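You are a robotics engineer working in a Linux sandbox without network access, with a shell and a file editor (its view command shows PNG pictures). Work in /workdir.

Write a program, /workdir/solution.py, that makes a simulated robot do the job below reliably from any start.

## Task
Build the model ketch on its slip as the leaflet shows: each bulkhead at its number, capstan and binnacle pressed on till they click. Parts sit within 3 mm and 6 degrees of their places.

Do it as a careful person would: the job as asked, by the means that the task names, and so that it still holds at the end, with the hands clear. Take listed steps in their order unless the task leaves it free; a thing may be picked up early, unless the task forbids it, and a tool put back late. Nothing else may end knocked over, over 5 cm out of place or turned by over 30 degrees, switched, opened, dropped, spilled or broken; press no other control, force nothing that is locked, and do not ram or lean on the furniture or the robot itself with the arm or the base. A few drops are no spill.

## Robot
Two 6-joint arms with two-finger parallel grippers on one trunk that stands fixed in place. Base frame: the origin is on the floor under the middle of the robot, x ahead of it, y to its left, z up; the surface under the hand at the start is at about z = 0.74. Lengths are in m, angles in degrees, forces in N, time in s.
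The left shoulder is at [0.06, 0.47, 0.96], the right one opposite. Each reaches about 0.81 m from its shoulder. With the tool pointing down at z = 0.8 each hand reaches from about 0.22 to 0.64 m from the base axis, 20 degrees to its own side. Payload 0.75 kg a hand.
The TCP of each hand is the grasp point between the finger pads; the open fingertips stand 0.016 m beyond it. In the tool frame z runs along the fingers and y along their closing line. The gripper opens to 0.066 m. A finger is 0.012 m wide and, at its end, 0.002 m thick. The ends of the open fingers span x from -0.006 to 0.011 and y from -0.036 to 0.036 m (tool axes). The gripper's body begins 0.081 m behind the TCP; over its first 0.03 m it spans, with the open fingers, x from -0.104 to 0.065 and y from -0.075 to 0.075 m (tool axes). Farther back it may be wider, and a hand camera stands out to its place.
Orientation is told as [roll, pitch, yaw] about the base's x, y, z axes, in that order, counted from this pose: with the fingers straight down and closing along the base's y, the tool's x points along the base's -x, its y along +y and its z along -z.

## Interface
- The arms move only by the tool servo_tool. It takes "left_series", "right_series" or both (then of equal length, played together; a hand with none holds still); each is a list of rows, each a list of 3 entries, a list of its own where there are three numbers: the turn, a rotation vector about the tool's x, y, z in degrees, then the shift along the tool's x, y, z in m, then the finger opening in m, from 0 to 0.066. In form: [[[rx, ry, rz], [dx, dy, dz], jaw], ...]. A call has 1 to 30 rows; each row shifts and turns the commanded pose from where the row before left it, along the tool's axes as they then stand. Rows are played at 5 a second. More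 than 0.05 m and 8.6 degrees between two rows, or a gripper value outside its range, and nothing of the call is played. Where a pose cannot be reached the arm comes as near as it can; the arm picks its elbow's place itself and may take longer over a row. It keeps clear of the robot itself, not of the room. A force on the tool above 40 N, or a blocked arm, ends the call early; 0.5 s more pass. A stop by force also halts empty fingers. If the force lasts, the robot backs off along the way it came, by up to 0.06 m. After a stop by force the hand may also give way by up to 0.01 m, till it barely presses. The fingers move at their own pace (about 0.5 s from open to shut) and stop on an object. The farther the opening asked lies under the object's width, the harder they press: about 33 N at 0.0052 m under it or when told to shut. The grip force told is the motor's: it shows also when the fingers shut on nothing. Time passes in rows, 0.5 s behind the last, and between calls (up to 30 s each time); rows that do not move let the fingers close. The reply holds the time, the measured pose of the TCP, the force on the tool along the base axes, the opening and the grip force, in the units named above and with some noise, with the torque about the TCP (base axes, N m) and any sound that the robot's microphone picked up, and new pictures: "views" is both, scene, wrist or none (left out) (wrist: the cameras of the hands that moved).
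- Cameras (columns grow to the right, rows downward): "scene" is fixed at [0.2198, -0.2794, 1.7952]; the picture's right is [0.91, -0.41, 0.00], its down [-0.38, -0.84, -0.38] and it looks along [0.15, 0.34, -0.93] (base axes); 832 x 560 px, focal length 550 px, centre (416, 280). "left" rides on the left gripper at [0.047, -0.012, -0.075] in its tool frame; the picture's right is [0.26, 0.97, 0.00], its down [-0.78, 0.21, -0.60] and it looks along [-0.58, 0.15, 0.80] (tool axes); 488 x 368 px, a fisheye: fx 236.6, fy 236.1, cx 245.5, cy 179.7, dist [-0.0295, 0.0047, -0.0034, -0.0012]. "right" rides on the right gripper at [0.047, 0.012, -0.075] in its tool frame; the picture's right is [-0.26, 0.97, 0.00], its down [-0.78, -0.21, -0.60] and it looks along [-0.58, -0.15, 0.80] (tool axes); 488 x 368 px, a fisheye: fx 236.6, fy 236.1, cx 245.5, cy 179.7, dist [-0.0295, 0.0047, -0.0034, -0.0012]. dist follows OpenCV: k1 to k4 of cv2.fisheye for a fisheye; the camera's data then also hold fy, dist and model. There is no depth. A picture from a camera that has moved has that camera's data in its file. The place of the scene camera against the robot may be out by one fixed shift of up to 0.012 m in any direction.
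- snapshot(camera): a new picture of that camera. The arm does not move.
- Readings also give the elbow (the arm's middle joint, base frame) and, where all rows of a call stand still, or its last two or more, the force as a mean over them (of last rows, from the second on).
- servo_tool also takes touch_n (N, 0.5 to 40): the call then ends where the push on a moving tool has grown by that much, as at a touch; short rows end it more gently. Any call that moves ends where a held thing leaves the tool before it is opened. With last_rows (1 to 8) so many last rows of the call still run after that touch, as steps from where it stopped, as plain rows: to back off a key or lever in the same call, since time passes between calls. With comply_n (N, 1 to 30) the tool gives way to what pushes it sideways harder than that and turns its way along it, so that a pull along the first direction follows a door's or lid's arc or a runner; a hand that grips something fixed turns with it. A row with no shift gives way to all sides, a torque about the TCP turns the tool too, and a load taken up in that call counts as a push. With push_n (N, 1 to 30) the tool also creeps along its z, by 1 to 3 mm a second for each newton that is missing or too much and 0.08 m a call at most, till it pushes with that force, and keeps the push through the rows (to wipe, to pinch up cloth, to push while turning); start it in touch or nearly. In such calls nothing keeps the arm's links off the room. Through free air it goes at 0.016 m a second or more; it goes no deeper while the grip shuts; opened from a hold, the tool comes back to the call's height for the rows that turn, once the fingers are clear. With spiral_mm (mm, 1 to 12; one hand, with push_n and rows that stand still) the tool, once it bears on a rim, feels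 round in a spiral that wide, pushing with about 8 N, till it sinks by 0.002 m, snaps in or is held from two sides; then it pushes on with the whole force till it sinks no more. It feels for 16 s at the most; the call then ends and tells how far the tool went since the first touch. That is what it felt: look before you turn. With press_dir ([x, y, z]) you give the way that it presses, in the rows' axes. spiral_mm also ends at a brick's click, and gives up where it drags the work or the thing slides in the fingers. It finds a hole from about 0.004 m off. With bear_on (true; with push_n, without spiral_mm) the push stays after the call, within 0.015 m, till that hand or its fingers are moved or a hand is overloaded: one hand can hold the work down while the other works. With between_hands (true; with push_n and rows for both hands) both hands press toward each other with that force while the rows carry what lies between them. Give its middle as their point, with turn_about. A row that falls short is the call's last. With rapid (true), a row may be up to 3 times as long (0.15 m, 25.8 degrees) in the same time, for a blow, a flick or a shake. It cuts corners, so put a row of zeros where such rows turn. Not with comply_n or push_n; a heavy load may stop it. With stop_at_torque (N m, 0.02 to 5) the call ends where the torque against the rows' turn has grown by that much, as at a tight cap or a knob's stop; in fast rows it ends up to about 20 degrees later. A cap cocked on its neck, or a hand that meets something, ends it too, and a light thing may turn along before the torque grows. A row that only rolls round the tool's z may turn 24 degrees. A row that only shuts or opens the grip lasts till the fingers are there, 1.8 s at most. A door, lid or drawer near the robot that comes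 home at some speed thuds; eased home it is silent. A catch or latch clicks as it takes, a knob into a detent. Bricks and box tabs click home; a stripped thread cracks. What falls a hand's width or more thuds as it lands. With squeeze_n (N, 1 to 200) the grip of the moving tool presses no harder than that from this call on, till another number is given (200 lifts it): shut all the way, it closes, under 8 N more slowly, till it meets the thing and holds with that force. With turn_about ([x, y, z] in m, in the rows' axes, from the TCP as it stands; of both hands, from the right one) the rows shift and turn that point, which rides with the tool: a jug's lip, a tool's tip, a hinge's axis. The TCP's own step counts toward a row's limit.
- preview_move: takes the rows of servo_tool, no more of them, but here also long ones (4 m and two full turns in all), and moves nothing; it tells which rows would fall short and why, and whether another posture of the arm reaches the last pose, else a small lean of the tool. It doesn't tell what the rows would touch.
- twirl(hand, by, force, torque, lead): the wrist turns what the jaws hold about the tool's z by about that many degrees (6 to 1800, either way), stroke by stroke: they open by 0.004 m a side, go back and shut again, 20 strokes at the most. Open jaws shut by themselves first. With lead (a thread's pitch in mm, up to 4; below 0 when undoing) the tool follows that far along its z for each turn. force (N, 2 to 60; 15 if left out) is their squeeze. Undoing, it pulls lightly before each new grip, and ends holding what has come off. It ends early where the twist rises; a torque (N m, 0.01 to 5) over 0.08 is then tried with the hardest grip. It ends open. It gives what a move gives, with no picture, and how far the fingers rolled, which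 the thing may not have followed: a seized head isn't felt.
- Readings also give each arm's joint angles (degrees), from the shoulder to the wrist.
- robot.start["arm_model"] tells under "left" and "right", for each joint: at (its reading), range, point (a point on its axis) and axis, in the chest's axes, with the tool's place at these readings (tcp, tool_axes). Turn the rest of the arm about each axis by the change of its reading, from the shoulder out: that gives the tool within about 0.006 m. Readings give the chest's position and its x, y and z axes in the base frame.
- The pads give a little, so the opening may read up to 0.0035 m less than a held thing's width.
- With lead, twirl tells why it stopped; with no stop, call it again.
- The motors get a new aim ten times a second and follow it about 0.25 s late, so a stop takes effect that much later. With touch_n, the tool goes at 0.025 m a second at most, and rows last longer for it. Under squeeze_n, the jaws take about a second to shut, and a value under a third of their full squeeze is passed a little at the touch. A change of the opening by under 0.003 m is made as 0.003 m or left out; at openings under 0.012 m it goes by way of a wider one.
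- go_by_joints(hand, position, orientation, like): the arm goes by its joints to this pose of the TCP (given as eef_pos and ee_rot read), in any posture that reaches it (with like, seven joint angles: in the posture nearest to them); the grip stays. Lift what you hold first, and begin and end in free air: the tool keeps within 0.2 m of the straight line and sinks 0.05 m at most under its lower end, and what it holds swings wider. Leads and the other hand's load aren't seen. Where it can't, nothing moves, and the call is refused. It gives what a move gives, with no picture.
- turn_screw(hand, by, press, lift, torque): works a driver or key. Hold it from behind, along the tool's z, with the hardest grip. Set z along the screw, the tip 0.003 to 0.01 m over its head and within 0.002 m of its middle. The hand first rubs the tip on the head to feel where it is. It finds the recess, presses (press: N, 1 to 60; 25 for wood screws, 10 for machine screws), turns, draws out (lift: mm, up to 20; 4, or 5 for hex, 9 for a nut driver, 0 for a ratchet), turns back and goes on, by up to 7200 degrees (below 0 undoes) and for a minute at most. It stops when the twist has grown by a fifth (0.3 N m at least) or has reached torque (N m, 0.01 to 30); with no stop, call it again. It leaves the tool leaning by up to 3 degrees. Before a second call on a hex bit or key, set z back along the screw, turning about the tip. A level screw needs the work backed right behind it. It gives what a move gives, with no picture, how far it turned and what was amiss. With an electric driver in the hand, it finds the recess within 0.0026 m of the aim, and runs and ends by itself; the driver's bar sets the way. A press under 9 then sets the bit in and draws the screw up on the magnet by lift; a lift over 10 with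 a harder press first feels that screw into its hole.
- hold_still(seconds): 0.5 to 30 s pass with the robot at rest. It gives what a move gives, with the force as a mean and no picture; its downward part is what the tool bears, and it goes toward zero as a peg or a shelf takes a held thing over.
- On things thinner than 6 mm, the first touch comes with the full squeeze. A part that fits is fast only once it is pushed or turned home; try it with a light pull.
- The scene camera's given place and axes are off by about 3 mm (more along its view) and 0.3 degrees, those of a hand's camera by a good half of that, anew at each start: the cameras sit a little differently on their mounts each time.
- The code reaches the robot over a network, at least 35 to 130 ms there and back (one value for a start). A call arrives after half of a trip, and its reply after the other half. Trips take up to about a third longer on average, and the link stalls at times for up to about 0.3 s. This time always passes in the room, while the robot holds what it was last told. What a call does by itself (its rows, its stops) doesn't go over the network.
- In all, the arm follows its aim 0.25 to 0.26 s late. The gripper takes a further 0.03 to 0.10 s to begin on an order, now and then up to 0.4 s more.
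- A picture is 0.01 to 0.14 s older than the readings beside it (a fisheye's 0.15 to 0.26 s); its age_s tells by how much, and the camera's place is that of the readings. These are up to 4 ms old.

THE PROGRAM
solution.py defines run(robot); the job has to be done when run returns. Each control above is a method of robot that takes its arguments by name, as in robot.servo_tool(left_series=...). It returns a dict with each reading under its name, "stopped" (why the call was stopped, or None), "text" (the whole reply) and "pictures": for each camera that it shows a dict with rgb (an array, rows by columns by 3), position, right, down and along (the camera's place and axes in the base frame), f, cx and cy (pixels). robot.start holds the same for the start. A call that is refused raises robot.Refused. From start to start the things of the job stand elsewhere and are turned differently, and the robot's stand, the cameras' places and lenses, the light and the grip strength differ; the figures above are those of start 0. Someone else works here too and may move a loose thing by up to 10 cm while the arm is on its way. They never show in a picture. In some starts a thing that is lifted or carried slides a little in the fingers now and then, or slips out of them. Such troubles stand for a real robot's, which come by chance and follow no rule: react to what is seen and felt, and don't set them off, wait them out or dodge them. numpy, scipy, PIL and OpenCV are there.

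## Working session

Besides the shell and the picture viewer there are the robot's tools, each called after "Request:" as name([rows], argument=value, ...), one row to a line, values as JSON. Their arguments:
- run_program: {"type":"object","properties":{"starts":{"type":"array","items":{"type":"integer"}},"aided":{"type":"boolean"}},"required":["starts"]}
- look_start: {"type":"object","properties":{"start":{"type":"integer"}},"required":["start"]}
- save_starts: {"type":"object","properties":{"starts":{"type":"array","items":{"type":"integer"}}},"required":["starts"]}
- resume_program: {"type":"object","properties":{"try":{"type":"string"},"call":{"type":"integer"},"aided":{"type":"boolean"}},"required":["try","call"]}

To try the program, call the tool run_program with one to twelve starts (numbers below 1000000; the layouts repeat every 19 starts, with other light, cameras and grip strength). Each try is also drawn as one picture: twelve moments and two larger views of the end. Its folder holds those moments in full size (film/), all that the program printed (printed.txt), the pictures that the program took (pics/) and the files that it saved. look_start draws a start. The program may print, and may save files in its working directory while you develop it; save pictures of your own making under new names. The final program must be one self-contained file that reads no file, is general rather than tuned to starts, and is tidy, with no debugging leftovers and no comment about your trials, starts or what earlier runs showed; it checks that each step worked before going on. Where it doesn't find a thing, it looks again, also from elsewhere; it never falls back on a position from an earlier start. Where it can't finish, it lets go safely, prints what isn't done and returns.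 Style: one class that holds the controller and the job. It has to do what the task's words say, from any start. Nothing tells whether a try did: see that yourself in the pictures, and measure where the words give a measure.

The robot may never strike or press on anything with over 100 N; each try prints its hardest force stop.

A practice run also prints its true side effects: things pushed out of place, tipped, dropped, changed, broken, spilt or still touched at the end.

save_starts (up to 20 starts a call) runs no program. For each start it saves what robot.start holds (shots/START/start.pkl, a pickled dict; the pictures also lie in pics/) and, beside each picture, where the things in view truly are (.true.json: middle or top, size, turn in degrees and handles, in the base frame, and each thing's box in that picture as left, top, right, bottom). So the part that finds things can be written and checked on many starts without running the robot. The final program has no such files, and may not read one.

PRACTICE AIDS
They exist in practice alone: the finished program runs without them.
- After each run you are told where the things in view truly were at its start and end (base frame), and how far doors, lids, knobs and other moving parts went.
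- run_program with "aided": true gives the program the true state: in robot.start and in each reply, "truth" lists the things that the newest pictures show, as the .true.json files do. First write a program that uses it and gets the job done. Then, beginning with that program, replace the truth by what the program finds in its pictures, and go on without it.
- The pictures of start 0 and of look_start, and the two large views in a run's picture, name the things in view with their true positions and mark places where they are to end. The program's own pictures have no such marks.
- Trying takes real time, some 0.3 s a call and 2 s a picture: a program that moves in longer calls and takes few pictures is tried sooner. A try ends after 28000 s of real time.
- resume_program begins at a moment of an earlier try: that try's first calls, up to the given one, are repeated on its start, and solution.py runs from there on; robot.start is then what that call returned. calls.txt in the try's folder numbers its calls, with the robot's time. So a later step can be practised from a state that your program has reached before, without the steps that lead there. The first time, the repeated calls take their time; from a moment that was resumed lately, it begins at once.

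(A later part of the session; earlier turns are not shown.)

```bash
cd /workdir && cat src/find.py src/plan.py src/job.py
```

```text
    # ------------------------------------------------------------ finding things

    def key_spots(self, views, thing, key, points, count):
        taken = [apply(self.place(other), c.corners) for other in self.known(thing) if not other.lost
                 for c in other.coats if c.colour == key.colour]
        return spots(views, key, points, taken, count)

    def bench_points(self, height):
        """Points at a height over that part of the bench where loose things can be."""
        points = grid_points(np.arange(0.15, 0.8, 0.004), np.arange(-0.62, 0.68, 0.004), [TABLE + height])
        if not self.bench.known:
            return points
        x, y, _ = apply(inverse(self.place(self.bench)), points).T
        return points[(-0.4 < x) & (x < 0.06) & (np.abs(y) < 0.595)]

    def choose(self, views, thing, poses, scores, shift, angle, count):
        """Fit a thing's edges from the likeliest poses; gives the fit whose edges and colours agree best."""
        fits, others = [], self.shapes(thing)
        for k in distinct(thing, poses, 3 * MM, 12 * DEG)[:count]:
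            spread = swing(poses[k], apply(poses[k], thing.solid.centre), shift, angle)
            if len(views) == 1:
                fits.append(match_shape(views[0], thing.shape, poses[k], spread, others))
            else:
                fits.append(fit_shape(views, thing.shape, poses[k], spread, others, (7, 5, 3, 2), spacing=2.5))
        for fit, score in zip(fits, coat_scores(views, thing.coats, np.array([fit.pose for fit in fits]))):
            fit.score = score
        return max(fits, key=lambda fit: fit.merit + fit.score)

    def find_base(self, view, thing):
        """Find a big thing that stands level, in the scene camera's picture."""
        level = MAT * MM * (thing.host is not None)
        poses = [T for key in thing.coats if key.key
                 for point in self.key_spots([view], thing, key, self.bench_points(level + key.centre[2]), 5)
                 for T in poses_at(point, key, [np.eye(3)], 48)]
        if poses:
            flat = np.array([1, 1, 0])
            poses, scores = climb([view], thing, np.array(poses), flat * (4 * MM + 0.07 * thing.coats[0].size), Z * 4 * DEG)
            fit = self.choose([view], thing, poses, scores, flat * 4 * MM, Z * 3 * DEG, 4)
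            if fit.share > 0.45 and fit.score > 0.3:
                self.put(thing, None, fit.pose, (0.015, 0.015, 0.3 * MM + level / 2), (0.1 * DEG + level, 0.1 * DEG + level, 2 * DEG))
                self.measure(view, thing, 0.4)
            return fit

    def likely_poses(self, view, part):
        """Where the scene camera's picture suggests that a part lies, the likeliest place first."""
        found = []
        for key in (key for key in part.coats if key.key):
            for point in self.key_spots([view], part, key, self.bench_points(0.018), 6):
                poses = np.array(poses_at(point, key, part.stances[:, :3, :3], 16))
                poses, scores = climb([view], part, poses, (3 * MM, 3 * MM, 0), Z * 10 * DEG, 4)
                found.append((scores[0], poses[0]))
        found.sort(key=lambda pair: -pair[0])
        return found

    # ------------------------------------------------------------ choosing grasps

    @staticmethod
    def reach_costs(arm, tools, lift):
        """How awkward poses of the tool are for the arm, there and lifted."""
        lifted = tools.copy()
        lifted[..., 2, 3] += lift
        room = joint_room(solve_joints(arm.shoulder, np.array([tools, lifted])) - arm.errors.sum(0)).min(0)
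        return np.where(room > 0, 2.5 * np.exp(-np.abs(room) / (10 * DEG)), np.inf)

    @staticmethod
    def gap_cost(arm, tool, width, obstacles):
        """How tight it is for the open hand to come down to a pose."""
        gap, least = 7 * MM, 1.2 * MM
        for height in (0, 0.015, 0.03, 0.045):
            gap = clearance(hand_bodies(shifted(tool, Z * height), min(width + 0.013, WIDEST)), obstacles, gap, least)
            if gap < least:
                return np.inf
        forearm = arm_frames(arm.shoulder, solve_joints(arm.shoulder, tool)).forearm
        return 1.2 * np.exp(-(gap - least) / (1.5 * MM)) if clearance([(HAND[3], forearm)], obstacles, 0.01) >= 0.01 else np.inf

    def options(self, thing, at, lift, *but):
        """The grasps of a thing at a pose: how awkward they are (by arm, turn and grasp) and how tight."""
        arms, tools = list(self.arms.values()), at @ thing.grasps.poses
        obstacles = self.obstacles(thing, *but) + [(thing.solid, at)]

        @lru_cache(maxsize=None)
        def tightness(a, turned, k):
            return self.gap_cost(arms[a], tools[turned, k], thing.grasps.widths[k], obstacles)

        return Record(arms=arms, reach=np.array([self.reach_costs(arm, tools, lift) for arm in arms]), tightness=tightness)

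    def pick_options(self, part):
        return self.options(part, self.place(part), 0.07)

    def seat_options(self, part):
        return self.options(part, self.seat(part), part.entry + 0.04)

    @staticmethod
    def best_turns(options):
        """For each arm and grasp, the cost of its best turn."""
        count, _, grasps = options.reach.shape
        return np.array([[cheapest(options.reach[a, :, k], lambda turned: options.tightness(a, turned, k))[1]
                          for k in range(grasps)] for a in range(count)])

    def seat(self, part):
        """Where a part belongs."""
        host = self.things[part.host]
        return (self.place(host) if host.host is None or host.parent is self.slip else self.seat(host)) @ part.seat

    def plan_carry(self, part):
        """The arm, turn and grasp that bring a part from where it is to its seat, and what that costs."""
        here, there = self.pick_options(part), self.seat_options(part)
        index, cost = cheapest(here.reach[:, :, None] + there.reach[:, None] + part.grasps.costs,
                               lambda a, t1, t2, k: here.tightness(a, t1, k) + there.tightness(a, t2, k))
        return index and (here.arms[index[0]], index[1], index[3]), cost

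    def plan_fit(self, arm, part):
        """The turn in which a held part is best fitted, or None."""
        tools, obstacles = self.seat(part) @ part.turns @ inverse(part.local), self.obstacles()
        index, _ = cheapest(self.reach_costs(arm, tools, part.entry + 0.04),
                            lambda turned: self.gap_cost(arm, tools[turned], arm.width, obstacles))
        return index and part.turns[index]

    def on_bench(self, points, margin):
        """Which points lie so far inside the bench's near edge."""
        return apply(inverse(self.place(self.bench)), points)[..., 0] > -0.396 + margin

    def plan_relay(self, arm, part, grip, width):
        """Where to put down a part that is held at grip, so that it can be taken again in a way that fits."""
        usable = self.best_turns(self.seat_options(part)) + part.grasps.costs
        obstacles, table = self.obstacles(part), [(self.bench.solid, self.place(self.bench))]
        spots = [p for x in np.arange(0.22, 0.56, 0.03) for y in np.arange(-0.56, 0.57, 0.04) for p in [np.array([x, y, TABLE])]]
        spots += [apply(self.place(self.board), (x, y, MAT * MM)) for x in (-0.1, -0.05, 0, 0.05) for y in (0, 0.03, 0.06)]
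        room = part.solid.radius + 0.02
        ball = solid(lathe([(room / MM, 2), (room / MM, 40)], count=8).blocks, 0.01)
        spots = [p for p in spots if self.on_bench(p, room) and clearance([(ball, pose(p))], obstacles, MM, MM) >= MM]
        spots = np.array([flat_pose(*p, yaw) for p in spots[::len(spots) // 40 + 1] for yaw in np.arange(0, 360, 30) * DEG])
        places, costs = [], []
        for stance in part.stances if len(spots) else ():
            tools = spots[0] @ stance @ part.grasps.poses
            turned, k = np.nonzero((tools[..., 2, 2] < -0.5) & (np.abs(tools[..., 2, 1]) < 0.2) & np.isfinite(usable).any(0))
            gaps = np.array([self.gap_cost(arm, tools[i, j], part.grasps.widths[j], table) for i, j in zip(turned, k)])
            if np.isfinite(gaps).any():
                again = spots[:, None] @ stance @ part.grasps.poses[turned, k]
                onward = [self.reach_costs(a, again, 0.07) + gaps + cost[k] for a, cost in zip(self.arms.values(), usable)]
                places.append(spots @ stance)
                costs.append(self.reach_costs(arm, places[-1] @ grip, 0.07) + np.min(onward, axis=(0, 2)))
        index, _ = cheapest(np.array(costs), lambda s, k: self.gap_cost(arm, places[s][k] @ grip, width, obstacles))
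        return index and places[index[0]][index[1]]

    # ------------------------------------------------------------ choosing where a base should stand

    def plan_drag(self, base, goal):
        """The arm and grasp that drag a base to the goal, or None."""
        start, riders = self.place(base), self.riders(base)
        step = difference(goal, start)
        path = np.array([nudged(start, step * share) for share in np.linspace(0, 1, 5)])
        others = self.obstacles(base, self.bench, *riders)
        gaps = [clearance([(base.solid, T)], others, 0.01) for T in path]
        if min(gaps[1:]) < min(gaps[0], 0.01) - MM:
            return None
        here = self.options(base, start, 0.05)
        there = self.options(base, goal, 0.05, *riders)
        along = np.array([self.reach_costs(arm, path[:, None, None] @ base.grasps.poses, 0.05).max(0) for arm in here.arms])
        index, _ = cheapest(along + base.grasps.costs, lambda *index: here.tightness(*index) + there.tightness(*index))
        return index and (here.arms[index[0]], *index[1:])

    def riders(self, base):
        """The things that stand on a base."""
        return [thing for thing in self.known() if thing.parent is base or getattr(thing.parent, 'parent', None) is base]

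    def plan_stand(self, base, needs):
        """A better place for a base, or None. Each need is a list of ways to meet it: an arm, poses of the tool in the
        base's frame, their costs and how far they lift. The first need counts the most."""
        start = self.place(base)
        steps = np.array([(x, y, yaw) for x in np.arange(-0.27, 0.1, 0.03) for y in np.arange(-0.16, 0.17, 0.04)
                          for yaw in np.arange(-60, 61, 15) * DEG]).round(6)
        stands = np.array([nudged(start, np.r_[x, y, 0, 0, 0, yaw]) for x, y, yaw in steps])
        moved = np.linalg.norm(steps * (5, 5, 1), axis=1)
        borne = self.on_bench(stands[:, None, :3, 3] + stands[:, None, :3, 0] * [[-0.12], [0.12]], 0.03).all(1)
        stands, moved = stands[borne | (moved == 0)], moved[borne | (moved == 0)]
        costs = moved + 2.0 * (moved > 0)
        for k, ways in enumerate(needs):
            ways = [(self.reach_costs(arm, stands[:, None] @ tools, lift) + cost).min(1) for arm, tools, cost, lift in ways]
            costs += np.min(ways + [np.full(len(stands), 12.0 if k else 100.0)], axis=0)
        index, _ = cheapest(costs, lambda k: 0 if moved[k] == 0 or self.plan_drag(base, stands[k]) else np.inf)
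        return stands[index] if moved[index] else None

    def seat_needs(self, part):
        """The ways to reach a part's seat, for plan_stand()."""
        picks = np.minimum(self.best_turns(self.pick_options(part)), 4.0) + part.grasps.costs
        seat, ways = inverse(self.place(self.slip)) @ self.seat(part), []
        slant = part.grasps.poses[0, :, 2, 2]
        for arm, costs in zip(self.arms.values(), picks):
            order = np.array([k for k in np.argsort(costs) if slant[k] < -0.3])
            order = order[np.unique(part.grasps.poses[0, order, :3, :3].round(2), axis=0, return_index=True)[1]]
            ways.append((arm, (seat @ part.grasps.poses[:, order]).reshape(-1, 4, 4), np.tile(costs[order], len(part.turns)),
                         part.entry + 0.04))
        return ways

    def pick_needs(self, part):
        """The ways to reach a part in the rack, for plan_stand()."""
        tools = (part.local @ part.grasps.poses).reshape(-1, 4, 4)
        return [(arm, tools, np.tile(part.grasps.costs, len(part.turns)), 0.07) for arm in self.arms.values()]

    # ------------------------------------------------------------ taking and releasing

    def take(self, arm, thing, turned, k):
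        """Grip a thing that stands still."""
        thing.local = thing.local @ thing.turns[turned]
        grip, width = thing.grasps.poses[0, k], thing.grasps.widths[k]
        arm.jaw = WIDEST
        self.travel(arm, shifted(self.place(thing) @ grip, Z * 0.05))
        self.confirm(arm, thing)
        goal = self.place(thing) @ grip
        arm.jaw = min(width + 0.014, WIDEST)
        self.glide(arm, shifted(goal, Z * 0.04), shifted(goal, Z * 0.016), pace=0.008)
        if not self.lower(arm, arm, goal, 0, 7 * MM, 4 * MM, 0.7) and self.height(arm, goal) > 2.5 * MM:
            thing.lost = True
            raise RuntimeError(f'the fingers landed on something by the {thing.name}')
        self.ease(arm)
        self.set_jaw(arm, 0.0)
        if not -4.5 * MM < arm.width - width < 2.5 * MM:
            thing.lost = True
            raise RuntimeError(f'the fingers missed the {thing.name}')

    def confirm(self, arm, thing):
        """Look whether a thing is still where it was."""
        root = thing if thing.parent is None else thing.parent
        self.loosen(root, (1.5 * MM, 1.5 * MM, 0), (0, 0, 0.7 * DEG))
        seen = self.observe(self.snap(arm.camera), *[self.board] * (thing.parent is None), thing)
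        if not seen[thing.name]:
            (thing if seen[root.name] else root).lost = True
            raise RuntimeError(f'the {thing.name} is not where it was')

    def lift(self, arm, part):
        self.hang(part, arm, 1.2 * MM, 1.5 * DEG)
        arm.held, here = part, self.place(arm)
        self.glide(arm, *[shifted(here, Z * height) for height in (0.004, 0.01, 0.018, 0.028, 0.07)], pace=0.014)

    def let_go(self, arm, parent):
        self.ease(arm)
        part, arm.held = arm.held, None
        self.hang(part, parent, 2 * MM, 3 * DEG)
        self.withdraw(arm)

    def withdraw(self, arm):
        """Open the fingers and draw them back the freest way."""
        if arm.jaw == 0:
            self.set_jaw(arm, min(arm.width + 0.014, WIDEST))
        here, obstacles = self.place(arm), self.obstacles()
        ways = [unit(Z * share - here[:3, 2] * (1 - share)) for share in (0.5, 0, 1)]
        way = max(ways, key=lambda way: sum(clearance(hand_bodies(shifted(here, way * s), arm.width), obstacles, 0.012)
                                            for s in (0.008, 0.016, 0.03, 0.05)))
        self.glide(arm, *[shifted(here, way * s) for s in (0.006, 0.016, 0.05)], pace=0.014)

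    def put_down(self, arm, part, goal):
        self.travel(arm, shifted(self.tool_for(arm, part, goal), Z * 0.04))
        self.glide(arm, shifted(self.tool_for(arm, part, goal), Z * 0.012))
        self.lower(arm, part, goal, -8 * MM, 6 * MM)
        self.let_go(arm, None)
        part.lost = True

    def drag(self, base, goal):
        """Slide a base over the bench."""
        arm, turned, k = self.plan_drag(base, goal)
        self.take(arm, base, turned, k)
        grip = inverse(self.place(base)) @ self.place(arm)
        try:
            self.glide(arm, goal @ grip, pace=0.008)
        finally:
            moved = self.place(arm) @ inverse(grip)
            self.put(base, None, flat_pose(*moved[:2, 3], TABLE, yaw_of(moved)), (6 * MM, 6 * MM, 0.4 * MM),
                     (0.1 * DEG, 0.1 * DEG, 4 * DEG))
        self.withdraw(arm)
        self.set_jaw(arm, WIDEST)
        self.confirm(arm, base)

    # ------------------------------------------------------------ fitting a part

    def watch(self, arm, part, tool):
        """Have the other hand's camera look at a held part and at its seat."""
        point = self.seat(part)[:3, 3] + Z * (part.entry + 0.015)
        helper = self.other(arm)
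        helper.jaw = WIDEST
        avoid = hand_bodies(shifted(tool, Z * part.entry / 2), WIDEST)
        self.travel(helper, self.viewpoint(helper, point, [self.things[part.host], part], part.sights, avoid=avoid, along=tool[:3, 1]))
        part.sights = [self.sight(helper.camera, point)]

    def inspect(self, arm, part, *cameras):
        """Measure a held part, which may have slid in the fingers, against its seat."""
        self.loosen(self.slip, (MM, MM, 0), (0, 0, 0.5 * DEG))
        views = [self.snap(camera) for camera in cameras]
        seen = [self.observe(view, self.things[part.host])['slip'] for view in views]
        if not any(seen):
            self.slip.lost = True
            raise RuntimeError('the slip is not where it was')
        for shift, angle in ((1.2 * MM, 2.5 * DEG), (6 * MM, 12 * DEG)):
            self.loosen(part, (shift, 0.2 * MM, shift), (0.4 * DEG, angle, 0.4 * DEG), Z * 0.01)
            if self.measure(views[0], part).good:
                return [self.measure(view, part) for view in views[1:]]
        raise RuntimeError(f'the {part.name} does not show in the hand')

    def fit(self, arm, part, turned):
        """Put a held part into its seat and release it."""
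        helper = self.other(arm)
        tool = self.tool_for(arm, part, self.seat(part) @ turned)
        self.travel(arm, shifted(tool, Z * (part.entry + 0.036)))
        self.watch(arm, part, tool)
        for attempt in range(4):
            self.inspect(arm, part, helper.camera, *[arm.camera] * (attempt != 1))
            goal = self.seat(part) @ turned
            error = difference(self.place(part), goal)
            if attempt and np.linalg.norm(error[:2]) < 1.1 * MM and np.linalg.norm(error[3:]) < 1.5 * DEG and error[2] < part.entry + 7 * MM:
                if self.lower(arm, part, goal, part.entry - 5 * MM, 7 * MM, 2.5 * MM):
                    break
                self.glide(arm, shifted(self.place(arm), Z * 0.01))
            elif self.plan_fit(arm, part) is None:
                return
            else:
                self.close_in(arm, part, goal, part.entry + 3.5 * MM)
        else:
            raise RuntimeError(f'the {part.name} did not go in')
        self.lower(arm, part, goal, 6 * MM, 10 * MM, 0.012, 0)
        self.push_home(arm, part, part, goal)
        self.let_go(arm, self.things[part.host])
        self.check_seat(part, turned, helper.camera, arm.camera)

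    def push_home(self, arm, part, node, goal):
        """Push the node down to the goal; a part that has to click is pushed until it does."""
        clicks = self.clicks
        while self.lag(arm) < (0.034 if part.clicks else 0.009) and self.clicks == clicks and self.height(node, goal) > -6 * MM:
            self.step_down(arm, node, goal, 4 * MM, 0)
        part.clicked = self.clicks > clicks

    def check_seat(self, part, turned, *cameras):
        """Measure a released part; it may have sunk home or stayed as it was."""
        host, released = self.things[part.host], part.local
        self.loosen(self.slip, (MM, MM, 0), (0, 0, 0.5 * DEG))
        views = [self.snap(camera) for camera in cameras]
        for view in views:
            self.observe(view, host)
        rise = max(released[2, 3] - part.seat[2, 3], 0) / 2
        for local, shift, angle in ((shifted(part.seat @ turned, Z * rise), (0.6 * MM, 0.6 * MM, rise + 1.5 * MM), DEG), (released, 5 * MM, 8 * DEG)):
            self.put(part, host, local, shift, angle)
            if any([self.measure(view, part).good for view in views]):
                return
        part.lost = True

    def misfit(self, part):
        """The step from a part's seat to the part."""
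        steps = [difference(self.place(part), self.seat(part) @ turned) for turned in part.turns]
        step = min(steps, key=lambda step: np.linalg.norm(step[3:]))
        return step * (1, 1, 1, 1, 1, len(part.turns) <= 2)

    def seated(self, part):
        step = self.misfit(part)
        return np.linalg.norm(step[:3]) < 2.2 * MM and np.linalg.norm(step[3:]) < 4 * DEG and part.clicked >= part.clicks

    # ------------------------------------------------------------ the job

    def make_room(self, part):
        """Draw the rack and the slip within reach for a part and for those that follow it."""
        ahead = self.parts[next(k for k, other in enumerate(self.parts) if other is part):]
        if part.parent is self.rack and not np.isfinite(self.best_turns(self.pick_options(part))).any():
            stand = self.plan_stand(self.rack, [self.pick_needs(other) for other in ahead if other.parent is self.rack])
            if stand is not None:
                self.drag(self.rack, stand)
        group = [other for other in ahead if other.name[:4] == 'bulk' or part.name[:4] != 'bulk']
        stand = self.plan_stand(self.slip, [self.seat_needs(other) for other in group if not other.lost])
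        if stand is not None:
            self.drag(self.slip, stand)

    def fetch(self, part):
        """Take a part, if possible in a way that lets it be fitted."""
        if len(part.turns) > 2 and abs(self.place(part)[2, 2]) < 0.95:
            axes = self.place(part)
            part.local = part.local @ flat_pose(0, 0, 0, np.arctan2(axes[2, 1], axes[2, 0]))
        plan, cost = self.plan_carry(part)
        if cost > 3 or part.name in ('bulkhead 1', 'deck'):
            self.make_room(part)
            plan, cost = self.plan_carry(part)
        if cost > 4.5:
            here = self.pick_options(part)
            index, _ = cheapest(here.reach + 0.2 * part.grasps.costs, here.tightness)
            if index and self.plan_relay(here.arms[index[0]], part, part.grasps.poses[0, index[2]], part.grasps.widths[index[2]]) is not None:
                plan = here.arms[index[0]], *index[1:]
        if plan is None:
            raise RuntimeError(f'no way to take the {part.name}')
        self.take(plan[0], part, *plan[1:])
        self.lift(plan[0], part)

    def advance(self, part):
        """Do the next thing that brings a part to its seat."""
        lost = [thing for thing in (self.slip, self.rack, part) if thing.lost]
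        arm = next((arm for arm in self.arms.values() if arm.held is part), None)
        if lost:
            self.find(lost[0])
        elif arm is None:
            self.fetch(part)
        elif (turned := self.plan_fit(arm, part)) is not None:
            self.fit(arm, part, turned)
        elif (goal := self.plan_relay(arm, part, inverse(part.local), arm.width)) is not None:
            self.put_down(arm, part, goal)
        else:
            raise RuntimeError(f'the {part.name} cannot be fitted as it is held')

    def recover(self):
        """After a step that failed: note what was dropped, and bring empty hands clear."""
        for arm in self.arms.values():
            if arm.held and arm.width < 2 * MM:
                self.hang(arm.held, None, 0.05, 30 * DEG)
                arm.held.known, arm.held.lost, arm.held = False, True, None
            self.ease(arm)
            if not arm.held and clearance(self.bodies(arm), self.obstacles(), 0.015) < 0.015:
                self.withdraw(arm)

    def mount(self, part):
        """Bring a part to its seat, whatever goes wrong on the way; tells whether it is there."""
        for _ in range(14):
            try:
                self.advance(part)
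            except (RuntimeError, self.robot.Refused) as trouble:
                print(f'{part.name}: {trouble}')
                self.recover()
            if not part.lost and not hasattr(part.parent, 'shoulder') and self.seated(part):
                return True
        return False
```

```bash
cd /workdir && cat dev/harness.py dev/m2.py dev/m4.py dev/t1.py dev/t2.py dev/tools.py dev/truth.py dev/use.sh dev/mk.sh; ls runs | tail -30
```

```text
import pickle, time, traceback
np.set_printoptions(precision=2, suppress=True, linewidth=200)
WID={50:1,80:2,98:3,106:4,102:5,90:6,70:7}
def tkey(t):
    n=t['name']
    if n=='bulkhead': return 'bulkhead %d'%WID[round(t['size'][1]*1000)]
    return {'keel building slip':'slip','ship deck':'deck','ship cabin':'cabin','bulkhead board':'rack','ship fittings board':'board','ketch leaflet':'leaflet'}.get(n,n)
class Spy:
    def __init__(s,robot): s.r=robot; s.start=robot.start; s.Refused=robot.Refused; s.n=0; s.T={}; s.eat(robot.start); s.dev=None
    def eat(s,rep):
        for t in rep.get('truth',None) or []: s.T[tkey(t)]=t
    def __getattr__(s,name):
        f=getattr(s.r,name)
        def call(**kw):
            rep=f(**kw); s.n+=1; s.eat(rep)
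            extra=[l for l in rep['text'].split('\n') if l and not l.startswith(('left_','right_','chest','time_s')) and 'joints allow' not in l] if name!='snapshot' else []
            if extra or rep.get('stopped'): s.dev.note('REPLY',name,rep.get('stopped'),extra)
            return rep
        return call
class Dev(KetchBuilder):
    def __init__(s,robot):
        s.f=open('log.txt','w'); s.g=open('steps.txt','w'); s.shots=[]; s.t0=time.time(); spy=Spy(robot); spy.dev=s
        if RESUME:
            s.robot=spy; spy.n,st=pickle.load(open(RESUME,'rb')); vars(s).update(st)
            for n,k in make_kit().items(): vars(s.things[n]).update(k)
        else: super().__init__(spy)
    def note(s,*a,file=None):
        print('[%d]'%s.robot.n,*['%.2f'%x if isinstance(x,float) else x for x in a],file=file or s.f,flush=True)
        if not file: s.note(*a,file=s.g)
    def snap(s,camera):
        v=super().snap(camera); v.n=s.robot.n; v.fits={}
        v.truth=dict(s.robot.T); s.shots.append(dict(n=v.n,cam=camera.name,view=v)); return v
    def measure(s,view,thing,*a,**k):
        before=s.place(thing)
        fit=super().measure(view,thing,*a,**k); d=difference(fit.pose,before)
        s.note('   see',view.camera.name,thing.name,'%.2f/%d'%(fit.share,fit.count),'ok' if fit.good else 'BAD','%.1fmm %.1fdeg'%(np.linalg.norm(d[:3])/MM,np.linalg.norm(d[3:])/DEG),file=s.g)
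        if hasattr(view,'fits'):
            view.fits[thing.name]=(fit.pose,fit.share,fit.count); view.poses={t.name:s.place(t) for t in s.known()}
            view.hands={n:(a.width,s.place(a),a.held and a.held.name) for n,a in s.arms.items()}; view.pose=s.place(view.camera)
        return fit
    def step_down(s,arm,node,goal,step,*a,**k):
        super().step_down(arm,node,goal,step,*a,**k); d=difference(s.place(node),goal)
        s.note('      step',d[:3]/MM,d[3:]/DEG,'lag %.1f'%(s.lag(arm)/MM),'F',s.reply[arm.name+'_wrist_force'],'w %.1f'%(arm.width/MM),file=s.g)
    def mount(s,part):
        s.checkpoint(part.name); ok=super().mount(part)
        m=s.misfit(part); s.note('MOUNTED' if ok else 'FAILED',part.name,m[:3]/MM,m[3:]/DEG,'sim %.0f cpu %.0f'%(s.reply['time_s'],time.process_time())); return ok
    def advance(s,part):
        try: super().advance(part)
        except Exception as e: s.note('TROUBLE',repr(e)); raise
    def checkpoint(s,tag):
        st={k:v for k,v in vars(s).items() if k not in('robot','f','g','shots','t0')}; st['reply']={k:v for k,v in s.reply.items() if k!='pictures'}
        pickle.dump((s.robot.n,st),open('cp_%s.pkl'%tag.replace(' ',''),'wb')); s.note('== checkpoint',tag)
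    def save(s):
        out=[]
        for x in s.shots:
            v=x['view']; out.append({k:getattr(v,k) for k in vars(v) if k not in('smooth','screens','camera','maps','tones','free')}|dict(cam=x['cam']))
        pickle.dump(out,open('shots.pkl','wb')); pickle.dump(s.robot.T,open('truth.pkl','wb')); s.note('calls',s.robot.n,'pictures',len(out),'sim %.0f'%s.reply['time_s'],'real %.0f'%(time.time()-s.t0),'cpu %.0f'%time.process_time())
    def from_truth(s):
        for a in s.arms.values(): s.rest(a)
        v=s.snap(s.scene); T=s.robot.T
        flat=((2*MM,2*MM,.3*MM),(.1*DEG,.1*DEG,1*DEG))
        fp=lambda t,z,dy=0: flat_pose(*t['centre'][:2],z,(t['yaw']+dy)*DEG)
        s.put(s.slip,None,fp(T['slip'],TABLE),*flat); s.put(s.rack,None,fp(T['bulkhead 5'],TABLE),*flat)
        s.put(s.board,None,fp(T['deck'],TABLE)@pose((.002,-.048,0)),*flat)
        for k,n in enumerate([3,6,1,5,7,2,4]): s.put(s.things['bulkhead %d'%n],s.rack,pose((RACK_PLACES[k]*MM,0,MAT*MM)),(.3*MM,1*MM,.2*MM),(.3*DEG,.5*DEG,.3*DEG))
        s.put(s.things['deck'],None,fp(T['deck'],.748)@pose((.003,0,0)),*flat)
        for n in('short mast','tall mast','cabin','dinghy','capstan','binnacle'):
            t=T[n]; P=fp(t,t['foot_top_z'][0])
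            if n=='binnacle' and t['tilt']>60: P=pose(t['centre'],turn(X*90*DEG))@pose((0,0,-.016))
            s.put(s.things[n],None,P,(1.5*MM,1.5*MM,.5*MM),(.5*DEG,.5*DEG,2*DEG))
        s.put(s.bench,None,flat_pose(*(s.place(s.board)[:2,3]+(.187,.333)),TABLE,0),(.02,.02,.3*MM),(.05*DEG,.05*DEG,1*DEG))
        for b in(s.slip,s.rack,s.board,s.bench): s.measure(v,b,.3)
def brief(x):
    if isinstance(x,Record): return getattr(x,'name','rec')
    if isinstance(x,np.ndarray): return '(%.3f %.3f %.3f y%.0f t%.0f)'%(*x[:3,3],yaw_of(x)/DEG,np.arccos(min(abs(x[2,2]),1))/DEG) if x.shape==(4,4) else 'arr'
    if isinstance(x,(tuple,list)): return '['+' '.join(map(brief,x[:4]))+']' if not(x and isinstance(x[0],list)) else 'list'
    return '%.2f'%x if isinstance(x,float) else str(x)
def traced(name,short):
    def f(s,*a,**k):
        t=time.process_time(); n=s.robot.n
        if not name.startswith('plan'): s.note(name,*map(brief,a),file=None if short else s.g)
        r=getattr(KetchBuilder,name)(s,*a,**k)
        if name.startswith('plan'): s.note(name,*map(brief,a),'->',brief(r),'%.1fs'%(time.process_time()-t),file=None if short else s.g)
        return r
    if hasattr(KetchBuilder,name): setattr(Dev,name,f)
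for n in('plan_carry','plan_stand','plan_relay','drag','put_down','find','press','hand_over','push_back'): traced(n,True)
for n in('take','fit','close_in','inspect','push_home','let_go','check_seat','withdraw','travel','plan_fit','recover'): traced(n,False)
RESUME=None
def run(robot):
    d=Dev(robot)
    try: main(d)
    except Exception: d.note(traceback.format_exc())
    d.save(); print('\n'*3000)
def calibrate(d,todo):
    for arm,things in todo:
        sights=[]
        for k in range(2):
            p=np.mean([d.middle(t) for t in things[:3]],0); d.travel(arm,d.viewpoint(arm,p,things,sights,ranges=(.18,.25))); sights.append(d.sight(arm.camera,p)); d.observe(d.snap(arm.camera),*things[::-1])
        d.note(arm.name,arm.errors[0]/DEG)
def main(d):
    L=d.arms['left']; R=d.arms['right']; t=d.things
    if not RESUME:
        d.from_truth()
        calibrate(d,((L,[d.slip]),(R,[d.slip]),(R,[t['capstan'],t['binnacle'],t['dinghy'],t['cabin'],t['short mast'],t['tall mast'],t['deck'],d.board])))
    for p in d.parts[7:]:
        if not d.mount(p): break
    for a in (L,R): d.rest(a)
def main(d):
    R=d.arms['right']; L=d.arms['left']; d.rest(L); out=[]
    for qq in ([40,46,50,-9,71,-100],[30,30,75,10,50,30],[20,15,85,-20,70,60]):
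        d.travel(R,np.radians(qq)); q=R.q; o=np.array([np.cos(q[0]),np.sin(q[0]),0]); s=np.cross(Z,o); rng=np.random.default_rng(1)
        steps=[-Z*2]*8+[o]*7+[-Z*2]*5+[-o]*6+[s]*5+[-s]*5+[-Z*2]*5+[-Z*1.5+rng.normal(size=3)*(1,1,0)*.7 for _ in range(12)]
        for v in steps:
            d.play(R,[shifted(R.aim,v*MM)],rest=0); out.append((v,R.aim,R.q.copy(),d.reply['right_joint angles'],d.reply['right_wrist_force']))
    pickle.dump((R.shoulder,out),open('fine.pkl','wb'))
import sys; sys.path[:0]=['/workdir/dev']
from tools import *
from truth import truth
class R: Refused=KeyError
for n in map(int,sys.argv[1:]):
    R.start=pickle.load(open(f'/workdir/shots/{n}/start.pkl','rb')); K=KetchBuilder(R); T=truth(n); t=time.time()
    v=K.take_view(K.scene,R.start['pictures']['scene']); K.set_screens(v); out=[]
    for name,tn,off in(('slip','slip',(0,0)),('board','deck',(.002,-.048)),('rack','bulkhead 5',(0,0)),('deck','deck',(.003,0))):
        f=K.find_base(v,K.things[name]); G=flat_pose(*T[tn]['centre'][:2],0,T[tn]['yaw']*DEG)@pose((*off,0)); d=difference(f.pose,G)
        out.append('%s%s %.2f/%.2f %.0fmm %.0fd'%('' if K.things[name].known else '!',name[:4],f.share,f.score,np.linalg.norm(d[:2])/MM,abs(wrap(d[5]*(2 if name=='rack' else 1)))/DEG))
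    K.put(K.bench,None,flat_pose(*(K.place(K.board)[:2,3]+(.187,.333)),TABLE,0),(.02,.02,.3*MM),(.05*DEG,.05*DEG,1*DEG)); K.measure(v,K.bench)
    t1=time.time()-t
    for name in('cabin','dinghy','capstan','binnacle'):
        F=K.likely_poses(v,K.things[name]); e=[np.linalg.norm(apply(P,K.things[name].solid.centre)[:2]-T[name]['centre'][:2]) if name in T else 1 for s,P in F]
        k=next((i for i,x in enumerate(e) if x<.02),None)
        out.append('%s #%s %.2f/%.2f'%(name[:4],k,F[k][0] if k is not None else 0,max([s for (s,_),x in zip(F,e) if x>.02]+[0])))
    print(n,' | '.join(out),'%.0f+%.0fs'%(t1,time.time()-t-t1),flush=True)
import sys; sys.path[:0]=['/workdir/dev']
from tools import *
np.set_printoptions(precision=1)
def sphere(n):
    k=np.arange(n)+.5; z=1-2*k/n; a=k*2.39996; return np.c_[np.sqrt(1-z*z)*np.cos(a),np.sqrt(1-z*z)*np.sin(a),z]
def axes_distinct(P):
    k=[]
    for T in P:
        if all(T[:3,2]@Q[:3,2]<np.cos(25*DEG) for Q in k): k.append(T)
    return np.array(k[:48])
OUT={}
for name in sys.argv[1:]:
  ims=[]
  for s in (1,2,3,5,6,8,10,11,13,14,16,19):
    V=[v for v in load(16,s) if getattr(v,'target','')==name]; th=Record(**__import__('tools').KIT[name]); t=V[0].truth[name]; t0=time.time()
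    key=th.coats[0]; c=np.array(t['centre'])+[.006,-.005,0]; g=np.arange(-.024,.025,.003)
    pts=grid_points(g,g,np.arange(.746,.79,.003))+c*(1,1,0)
    tips=[turn(X*a*DEG) for a in range(0,181,30)] if len(th.turns)>2 else list(th.stances[:,:3,:3])
    poses=[T for p in spots(V,key,pts,[],1) for T in poses_at(p,key,tips,16)]
    others=[(__import__('tools').KIT[n]['shape'],V[0].poses[n]) for n in('board','deck','short mast','tall mast')]
    poses,sc=climb(V,th,np.array(poses),play_of(2*MM,0),300); poses=poses[distinct(th,poses,6*MM,20*DEG)[:48]] if len(th.turns)<=2 else axes_distinct(poses)
    f=recognise(V,th,poses,play_of(3*MM,15*DEG),others)
    e=apply(f.pose,th.solid.centre)-t['centre']
    print(s,name,'share %.2f/%d score %.2f'%(f.share,f.count,f.score),e/MM,'tilt %.0f true %s'%(np.arccos(f.pose[2,2])/DEG,t.get('tilt')),'yaw %.0f %s'%(yaw_of(f.pose)/DEG,t['yaw']),'%.1fs'%(time.time()-t0),' '.join('%.2f/%.0f'%(g.merit,np.arccos(min(1,g.pose[:3,2]@f.pose[:3,2]))/DEG) for g in [f]+f.rest[:3]))
    OUT[name,s]=f.pose
    for v in V: v.poses[name]=f.pose; ims.append(show(v,[name],100,2))
  grid(ims,8,f'v/{name}.png')
  pickle.dump(OUT,open(f'/tmp/{name}.pkl','wb'))
import sys,pickle,json,time
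sys.path[:0]=['/workdir/src','/workdir/dev']
from lib import *
from mont import mont
from lg import shots
np.set_printoptions(precision=3,suppress=True,linewidth=170)
def rectify(view,T,u,v,level,axes=(X,Y,Z),res=5,grid=10):
    """T: object pose in camera frame; u,v ranges in mm; v runs upward"""
    uu,vv=np.meshgrid(np.arange(u[0],u[1],1/res),np.arange(v[1],v[0],-1/res))
    P=(uu[...,None]*axes[0]+vv[...,None]*axes[1]+level*axes[2])*MM
    px=project(view,apply(T,P)).astype(np.float32)
    im=cv2.remap(view.rgb[:,:,::-1],px,None,cv2.INTER_CUBIC)
    return im
def gridify(im,u,v,res,grid=10):
    im=np.ascontiguousarray(im.astype(np.uint8));o=im.copy()
    for a in range(int(np.ceil(u[0]/grid))*grid,int(u[1]),grid):
        x=int(round((a-u[0])*res));cv2.line(o,(x,0),(x,im.shape[0]),(255,255,0),1)
    for a in range(int(np.ceil(v[0]/grid))*grid,int(v[1]),grid):
        y=int(round((v[1]-a)*res));cv2.line(o,(0,y),(im.shape[1],y),(255,255,0),1)
    im=cv2.addWeighted(im,.7,o,.3,0)
    for a in range(int(np.ceil(u[0]/grid))*grid,int(u[1]),grid):
        cv2.putText(im,str(a),(int((a-u[0])*res)+1,12),0,.38,(255,0,255),1,cv2.LINE_AA)
    for a in range(int(np.ceil(v[0]/grid))*grid,int(v[1]),grid):
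        cv2.putText(im,str(a),(1,int((v[1]-a)*res)-1),0,.38,(255,0,255),1,cv2.LINE_AA)
    return im
def overlay(view,items,scale=2,crop=None,spacing=3.0):
    im=cv2.resize(view.rgb[:,:,::-1],None,fx=scale,fy=scale,interpolation=cv2.INTER_CUBIC)
    for k,(sh,T) in enumerate(items):
        e=edge_points(view,sh,T,[o for j,o in enumerate(items) if j!=k],spacing=spacing,apart=0)
        for p in e.pixels:
            cv2.circle(im,tuple(((p+.5)*scale*16-8).astype(int)),16,[(0,255,0),(255,0,255),(255,255,0),(0,0,255)][k%4],-1,cv2.LINE_AA,4)
    if crop is not None:
        x0,y0,x1,y1=[int(c*scale) for c in crop]; im=im[max(y0,0):y1,max(x0,0):x1]
    return im
def bundle(make,par,obs,free,iters=4,reach=2,verbose=True,spacing=3.0,fixpose=False):
    """obs: list of Record(view,pose[,others]); make(par)->shape; per-view free pose; shared shape parameters"""
    for it in range(iters):
        sh=make(par);alt=[make({**par,k:par[k]+0.02}) for k in free]
        H=np.eye(len(free))/3.0**2;g=np.zeros(len(free));back=[];res=[]
        for o in obs:
            v=o.view;T=o.pose
            e=edge_points(v,sh,T,getattr(o,'others',()),spacing,apart=min(3.0,1.1*spacing))
            if len(e.points)<8: back.append(None);continue
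            off,w=find_edges(v,e.pixels,e.normal,reach);w=w/(1+(off/(0.25*reach))**2)**2
            seen=apply(T,e.points);Jp=edge_rows(v,T,e.points,e.normal);G=Jp[:,:3]
            pt=lambda s:s.a[e.edge]+e.share[:,None]*(s.b-s.a)[e.edge]
            Js=np.stack([np.sum(((pt(a)-e.points)@T[:3,:3].T)*G,1)/0.02 for a in alt],1) if free else np.zeros((len(w),0))
            A=Jp.T@(Jp*w[:,None])+np.diag([1e4]*3+[1e2]*3)*(1e9 if fixpose else 1);B=Jp.T@(Js*w[:,None]);b=Jp.T@(w*off)
            if hasattr(o,'prior'): W=np.diag(.5**2/o.sigma**2);A=A+W;b=b+W@difference(o.prior,T)
            Ai=np.linalg.inv(A);H+=Js.T@(Js*w[:,None])-B.T@Ai@B;g+=Js.T@(w*off)-B.T@Ai@b;back.append((Ai,B,b));res.append(off[w>0.1])
        d=np.linalg.solve(H,g)
        for k,x in zip(free,d): par[k]+=x
        for o,bk in zip(obs,back):
            if bk: o.pose=nudged(o.pose,bk[0]@(bk[2]-bk[1]@d))
    res=np.concatenate(res)
    if verbose: print('rms %.3f n %d'%(res.std(),len(res)),' '.join('%s=%.2f(%.2f)'%(k,par[k],s*.3) for k,s in zip(free,np.sqrt(np.diag(np.linalg.inv(H))))))
    return par
# finger mask from the per-pixel maximum over many pictures
def still_mask(S):
    m=np.percentile(np.array([s['pic']['rgb'].max(2) for s in S]),85,axis=0)<105
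    return m
from kin import rpy,fk,ik,qread
def finger_screen(w):
    ps=[]
    for s in(-1,1):
        for pts in ([(x,y,h) for h,xs,ys in((-21,(-4,8),(-1,3)),(0,(-12,11),(0,11)),(30,(-26,17),(2,27)),(48,(-31,19),(3,31))) for x in xs for y in ys],
                    [(x,y,h) for h,xs in((29,(10,18)),(38,(10,28)),(50,(10,28)),(58,(10,23))) for x in xs for y in(3,31)],
                    [(x,y,h) for x in(-28,23) for y in(4,32) for h in(46,80)]):
            ps.append(screen([(x,s*(y+w/2/MM),-h) for x,y,h in pts]))
    ps.append(screen([(x,y,-h) for x in(-38,25) for y in(-76,76) for h in(69,100)]))
    return join(*ps)
def hand_view(s):
    v=make_view(s['pic']);h=s['cam'];r=s['rep']
    v.tool=inverse(v.pose)@pose(r[h+'_eef_pos'],rpy(*r[h+'_ee_rot']));v.w=r[h+'_width']
    v.screens=[(finger_screen(v.w),v.tool)]
    return v
def show_mask(v):
    px=np.stack(np.meshgrid(np.arange(488),np.arange(368)),-1).reshape(-1,2)
    sh,T=v.screens[0];B=inverse(T)
    m=hidden(sh,B[:3,3],apply(B,pixel_rays(v,px)*.5)).reshape(368,488)
    im=v.rgb[:,:,::-1].copy();im[m&(cv2.erode(m.astype(np.uint8),np.ones((3,3)))==0)]=(0,255,0);return im
CAL={('005_start7','left'):([1.94,-0.824,0.262,-4.808,0.376,2.711],[0.92,0.256,1.525,0.176,0.021,0.124])}
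def calibrated(run,s):
    v=hand_view(s);h=s['cam'];d=pickle.load(open(f'/workdir/runs/{run}/log.pkl','rb'))[0][1];am=d['arm_model'][h]
    M=inverse(pose(np.array(am['tcp'])+[0,0,.96],np.array(am['tool_axes'])))@make_view(d['pictures'][h]).told
    t=v.told@inverse(M);v.q=ik(h,t[:3,3],t[:3,:3]);v.M=M
    if (run,h) in CAL:
        o,m=map(np.array,CAL[run,h]);v.pose=pose(*fk(h,v.q+o*DEG))@nudged(M,np.r_[m[:3]*MM,m[3:]*DEG])
    return v
class Replay:
    def __init__(s,run): s.start=pickle.load(open(f'/workdir/runs/{run}/log.pkl','rb'))[0][1]
def replay_view(K,s):
    K.read(s['rep']);cam=K.scene if s['cam']=='scene' else K.arms[s['cam']].camera
    v=K.take_view(cam,s['pic']);K.set_screens(v);return v
KIT=None
def load(run,start='*'):
    import glob
    global KIT
    KIT=KIT or make_kit()
    out=[]
    for s in pickle.load(open(glob.glob(f'/workdir/runs/{run:03d}_start{start}')[0]+'/shots.pkl','rb')):
        v=Record(**s); v.smooth=cv2.GaussianBlur(v.rgb.astype(np.float32),(0,0),.6)
        v.maps={}
        if run<=15 and hasattr(v,'poses'): v.poses={k:v.pose@T for k,T in v.poses.items()}; v.hands={k:(w,v.pose@T,h) for k,(w,T,h) in v.hands.items()}
        v.screens=[(hand_screen(round(w,3),n==v.cam),T) for n,(w,T,_) in getattr(v,'hands',{}).items()]; out.append(v)
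    return out
def show(v,names,size=200,scale=3,dots=True,centre=None):
    items=[(KIT[n]['shape'],v.poses[n]) for n in names if n in v.poses]
    n=centre or names[0]; c=project(v,apply(v.poses[n],KIT[n]['solid'].centre)); h,w=v.rgb.shape[:2]
    x0=int(np.clip(c[0]-size/2,0,w-size)); y0=int(np.clip(c[1]-size/2,0,h-size))
    im=overlay(v,items if dots else [],scale,(x0,y0,x0+size,y0+size)).copy(); cv2.putText(im,f'{v.n} {v.cam}',(4,14),0,.5,(0,255,255),1,cv2.LINE_AA); return im
def grid(ims,cols,path):
    h=max(i.shape[0] for i in ims); w=max(i.shape[1] for i in ims); rows=-(-len(ims)//cols); o=np.zeros((rows*h,cols*w,3),np.uint8)
    for k,i in enumerate(ims): o[k//cols*h:k//cols*h+i.shape[0],k%cols*w:k%cols*w+i.shape[1]]=i
    cv2.imwrite(path,o)
import json,glob
W={50:1,80:2,98:3,106:4,102:5,90:6,70:7}
def key(t):
    n=t['name']
    if n=='bulkhead': return 'bulkhead %d'%W[round(t['size'][1]*1000)]
    return {'keel building slip':'slip','ship deck':'deck','ship cabin':'cabin','bulkhead board':'rack','ship fittings board':'board','ketch leaflet':'leaflet'}.get(n,n)
def truth(n):
    T={}
    for m in [k for k in (n,n%19,n%19+19,n%19+38,n%19+57)][::-1]:
        for f in glob.glob(f'/workdir/shots/{m}/pics/*.true.json'):
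            d=json.load(open(f)); d=d if isinstance(d,list) else d.get('things',d)
            for t in d: T[key(t)]=t
    return T
cd /workdir; sh dev/mk.sh; cat dev/lib.py dev/harness.py dev/$1.py > solution.py; python3 -m pyflakes solution.py 2>/dev/null | head; python3 -c "import ast;ast.parse(open('solution.py').read())"
cd /workdir; cat src/geo.py src/fit.py src/arm.py src/kit.py $( [ -f src/seek.py ] && echo src/seek.py ) src/world.py src/move.py $( [ -f src/find.py ] && echo src/find.py ) src/plan.py src/job.py > dev/lib.py
005_start7
006_start0
007_start0
008_start0
008_start7
009_start7
010_start0
011_start0
012_start0
013_start7
014_start7
015_start0
015_start7
016_start1
016_start10
016_start11
016_start13
016_start14
016_start16
016_start19
016_start2
016_start3
016_start5
016_start6
016_start8
017_start0
017_start7
018_start0
019_start0
020_start1
```

View /workdir/start0/pics/000_scene.png

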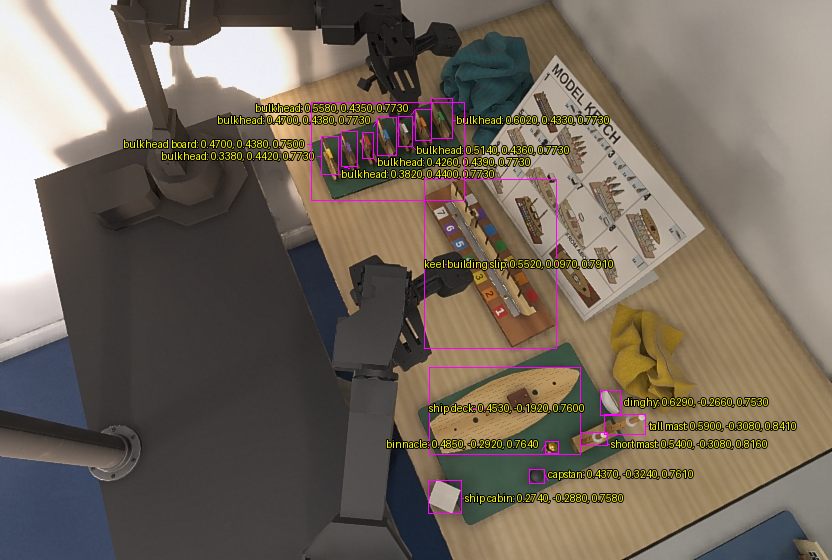

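```bash
cd /workdir && ls runs/017_start0 runs/017_start0/film runs/016_start1; cat runs/017_start0/log.txt; cat runs/016_start1/log.txt; cat shots/0/pics/000_scene.true.json | head -c 5000
```

```text
runs/016_start1:
calls.txt
film
film.png
log.txt
pics
printed.txt
shots.pkl
solution.py
steps.txt
truth.pkl

runs/017_start0:
calls.txt
cp_capstan.pkl
cp_deck.pkl
film
film.png
log.txt
pics
printed.txt
shots.pkl
solution.py
steps.txt
truth.pkl

runs/017_start0/film:
00_0s.png
01_16s.png
02_37s.png
03_74s.png
04_94s.png
05_120s.png
06_141s.png
07_169s.png
08_199s.png
09_255s.png
10_301s.png
11_340s.png
[9] left [-0.35 -0.22  0.49  1.86  0.2   2.37]
[13] right [-0.1  -0.66  0.8   1.74 -2.21 -4.65]
[18] right [-0.47 -0.83  1.25  2.18 -1.97 -4.8 ]
[18] == checkpoint deck
[18] plan_carry deck -> [None inf] 0.0s
[18] plan_stand slip list -> (0.372 0.057 0.740 y-42 t0) 1.3s
[18] drag slip (0.372 0.057 0.740 y-42 t0)
[32] plan_carry deck -> [[right 0 43] 1.78] 0.1s
[84] plan_carry deck -> [[left 0 1] 0.89] 0.2s
[84] plan_stand slip list -> None 0.5s
[84] plan_carry deck -> [[left 0 1] 0.89] 0.2s
[130] TROUBLE RuntimeError('the deck did not go in')
[158] MOUNTED deck [0.1  0.22 0.1 ] [-0.19  0.26  0.19] sim 247 cpu 28
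[158] == checkpoint capstan
[158] plan_carry capstan -> [[right 8 6] 1.45] 1.6s
[192] REPLY servo_tool None ['heard: snap']
[202] plan_carry capstan -> [[left 11 15] 1.52] 2.0s
[215] TROUBLE RuntimeError('the slip is not where it was')
[215] TROUBLE AttributeError("'Dev' object has no attribute 'find'")
[215] Traceback (most recent call last):
  File "solution.py", line 1803, in run
    try: main(d)
         ~~~~^^^
  File "solution.py", line 1818, in main
    if not d.mount(p): break
           ~~~~~~~^^^
  File "solution.py", line 1757, in mount
    s.checkpoint(part.name); ok=super().mount(part)
                                ~~~~~~~~~~~~~^^^^^^
  File "solution.py", line 1704, in mount
    self.advance(part)
    ~~~~~~~~~~~~^^^^^^
  File "solution.py", line 1760, in advance
    try: super().advance(part)
         ~~~~~~~~~~~~~~~^^^^^^
  File "solution.py", line 1680, in advance
    self.find(lost[0])
    ^^^^^^^^^
AttributeError: 'Dev' object has no attribute 'find'

[215] calls 215 pictures 37 sim 340 real 400 cpu 36
[32] calls 32 pictures 13 sim 85 real 83 cpu 10
{"time_s": 0.0, "things": [{"name": "keel building slip", "centre": [0.552, 0.097, 0.791], "size": [0.38, 0.1, 0.102], "yaw": -87.0, "tilt": 0, "foot_top_z": [0.74, 0.842], "box": [424, 179, 556, 348]}, {"name": "bulkhead", "centre": [0.426, 0.439, 0.773], "size": [0.006, 0.05, 0.05], "yaw": -2.0, "tilt": 0, "foot_top_z": [0.748, 0.798], "box": [362, 132, 373, 158]}, {"name": "bulkhead", "centre": [0.558, 0.435, 0.773], "size": [0.006, 0.08, 0.05], "yaw": -2.0, "tilt": 0, "foot_top_z": [0.748, 0.798], "box": [415, 109, 431, 140]}, {"name": "bulkhead", "centre": [0.338, 0.442, 0.773], "size": [0.006, 0.098, 0.05], "yaw": -2.0, "tilt": 0, "foot_top_z": [0.748, 0.798], "box": [321, 136, 338, 174]}, {"name":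 "bulkhead", "centre": [0.602, 0.433, 0.773], "size": [0.006, 0.106, 0.05], "yaw": -2.0, "tilt": 0, "foot_top_z": [0.748, 0.798], "box": [431, 98, 452, 138]}, {"name": "bulkhead", "centre": [0.47, 0.438, 0.773], "size": [0.006, 0.102, 0.05], "yaw": -2.0, "tilt": 0, "foot_top_z": [0.748, 0.798], "box": [377, 117, 396, 155]}, {"name": "bulkhead", "centre": [0.382, 0.44, 0.773], "size": [0.006, 0.09, 0.05], "yaw": -2.0, "tilt": 0, "foot_top_z": [0.748, 0.798], "box": [341, 131, 357, 166]}, {"name": "bulkhead", "centre": [0.514, 0.436, 0.773], "size": [0.006, 0.07, 0.05], "yaw": -2.0, "tilt": 0, "foot_top_z": [0.748, 0.798], "box": [398, 116, 412, 146]}, {"name": "ship deck", "centre": [0.453, -0.192, 0.76], "size": [0.304, 0.106, 0.024], "yaw": 0.0, "tilt": 0, "foot_top_z": [0.748, 0.772], "box": [429, 367, 580, 454]}, {"name": "ship cabin", "centre": [0.274, -0.288, 0.758], "size": [0.045, 0.041, 0.026], "yaw": -47.0, "tilt": 11, "foot_top_z": [0.74, 0.777], "box": [428, 480, 461, 513]}, {"name": "dinghy", "centre": [0.629, -0.266, 0.753], "size": [0.047, 0.025, 0.016], "yaw": -90.0, "tilt": 25, "foot_top_z": [0.74, 0.766], "box": [600, 390, 620, 415]}, {"name": "short mast", "centre": [0.54, -0.308, 0.816], "size": [0.017, 0.017, 0.136], "yaw": -90.0, "tilt": 0, "foot_top_z": [0.748, 0.884], "box": [580, 432, 607, 445]}, {"name": "tall mast", "centre": [0.59, -0.308, 0.841], "size": [0.017, 0.017, 0.186], "yaw": -90.0, "tilt": 0, "foot_top_z": [0.748, 0.934], "box": [604, 414, 645, 434]}, {"name": "capstan", "centre": [0.437, -0.324, 0.761], "size": [0.022, 0.022, 0.026], "yaw": -90.0, "tilt": 0, "foot_top_z": [0.748, 0.774], "box": [529, 469, 544, 483]}, {"name": "binnacle", "centre": [0.485, -0.292, 0.764], "size": [0.018, 0.018, 0.032], "yaw": -90.0, "tilt": 0, "foot_top_z":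 [0.748, 0.78], "box": [545, 441, 558, 453]}, {"name": "bulkhead board", "centre": [0.47, 0.438, 0.75], "size": [0.16, 0.32, 0.021], "yaw": -92.0, "tilt": 0, "foot_top_z": [0.74, 0.761], "box": [311, 102, 464, 200]}]}
```

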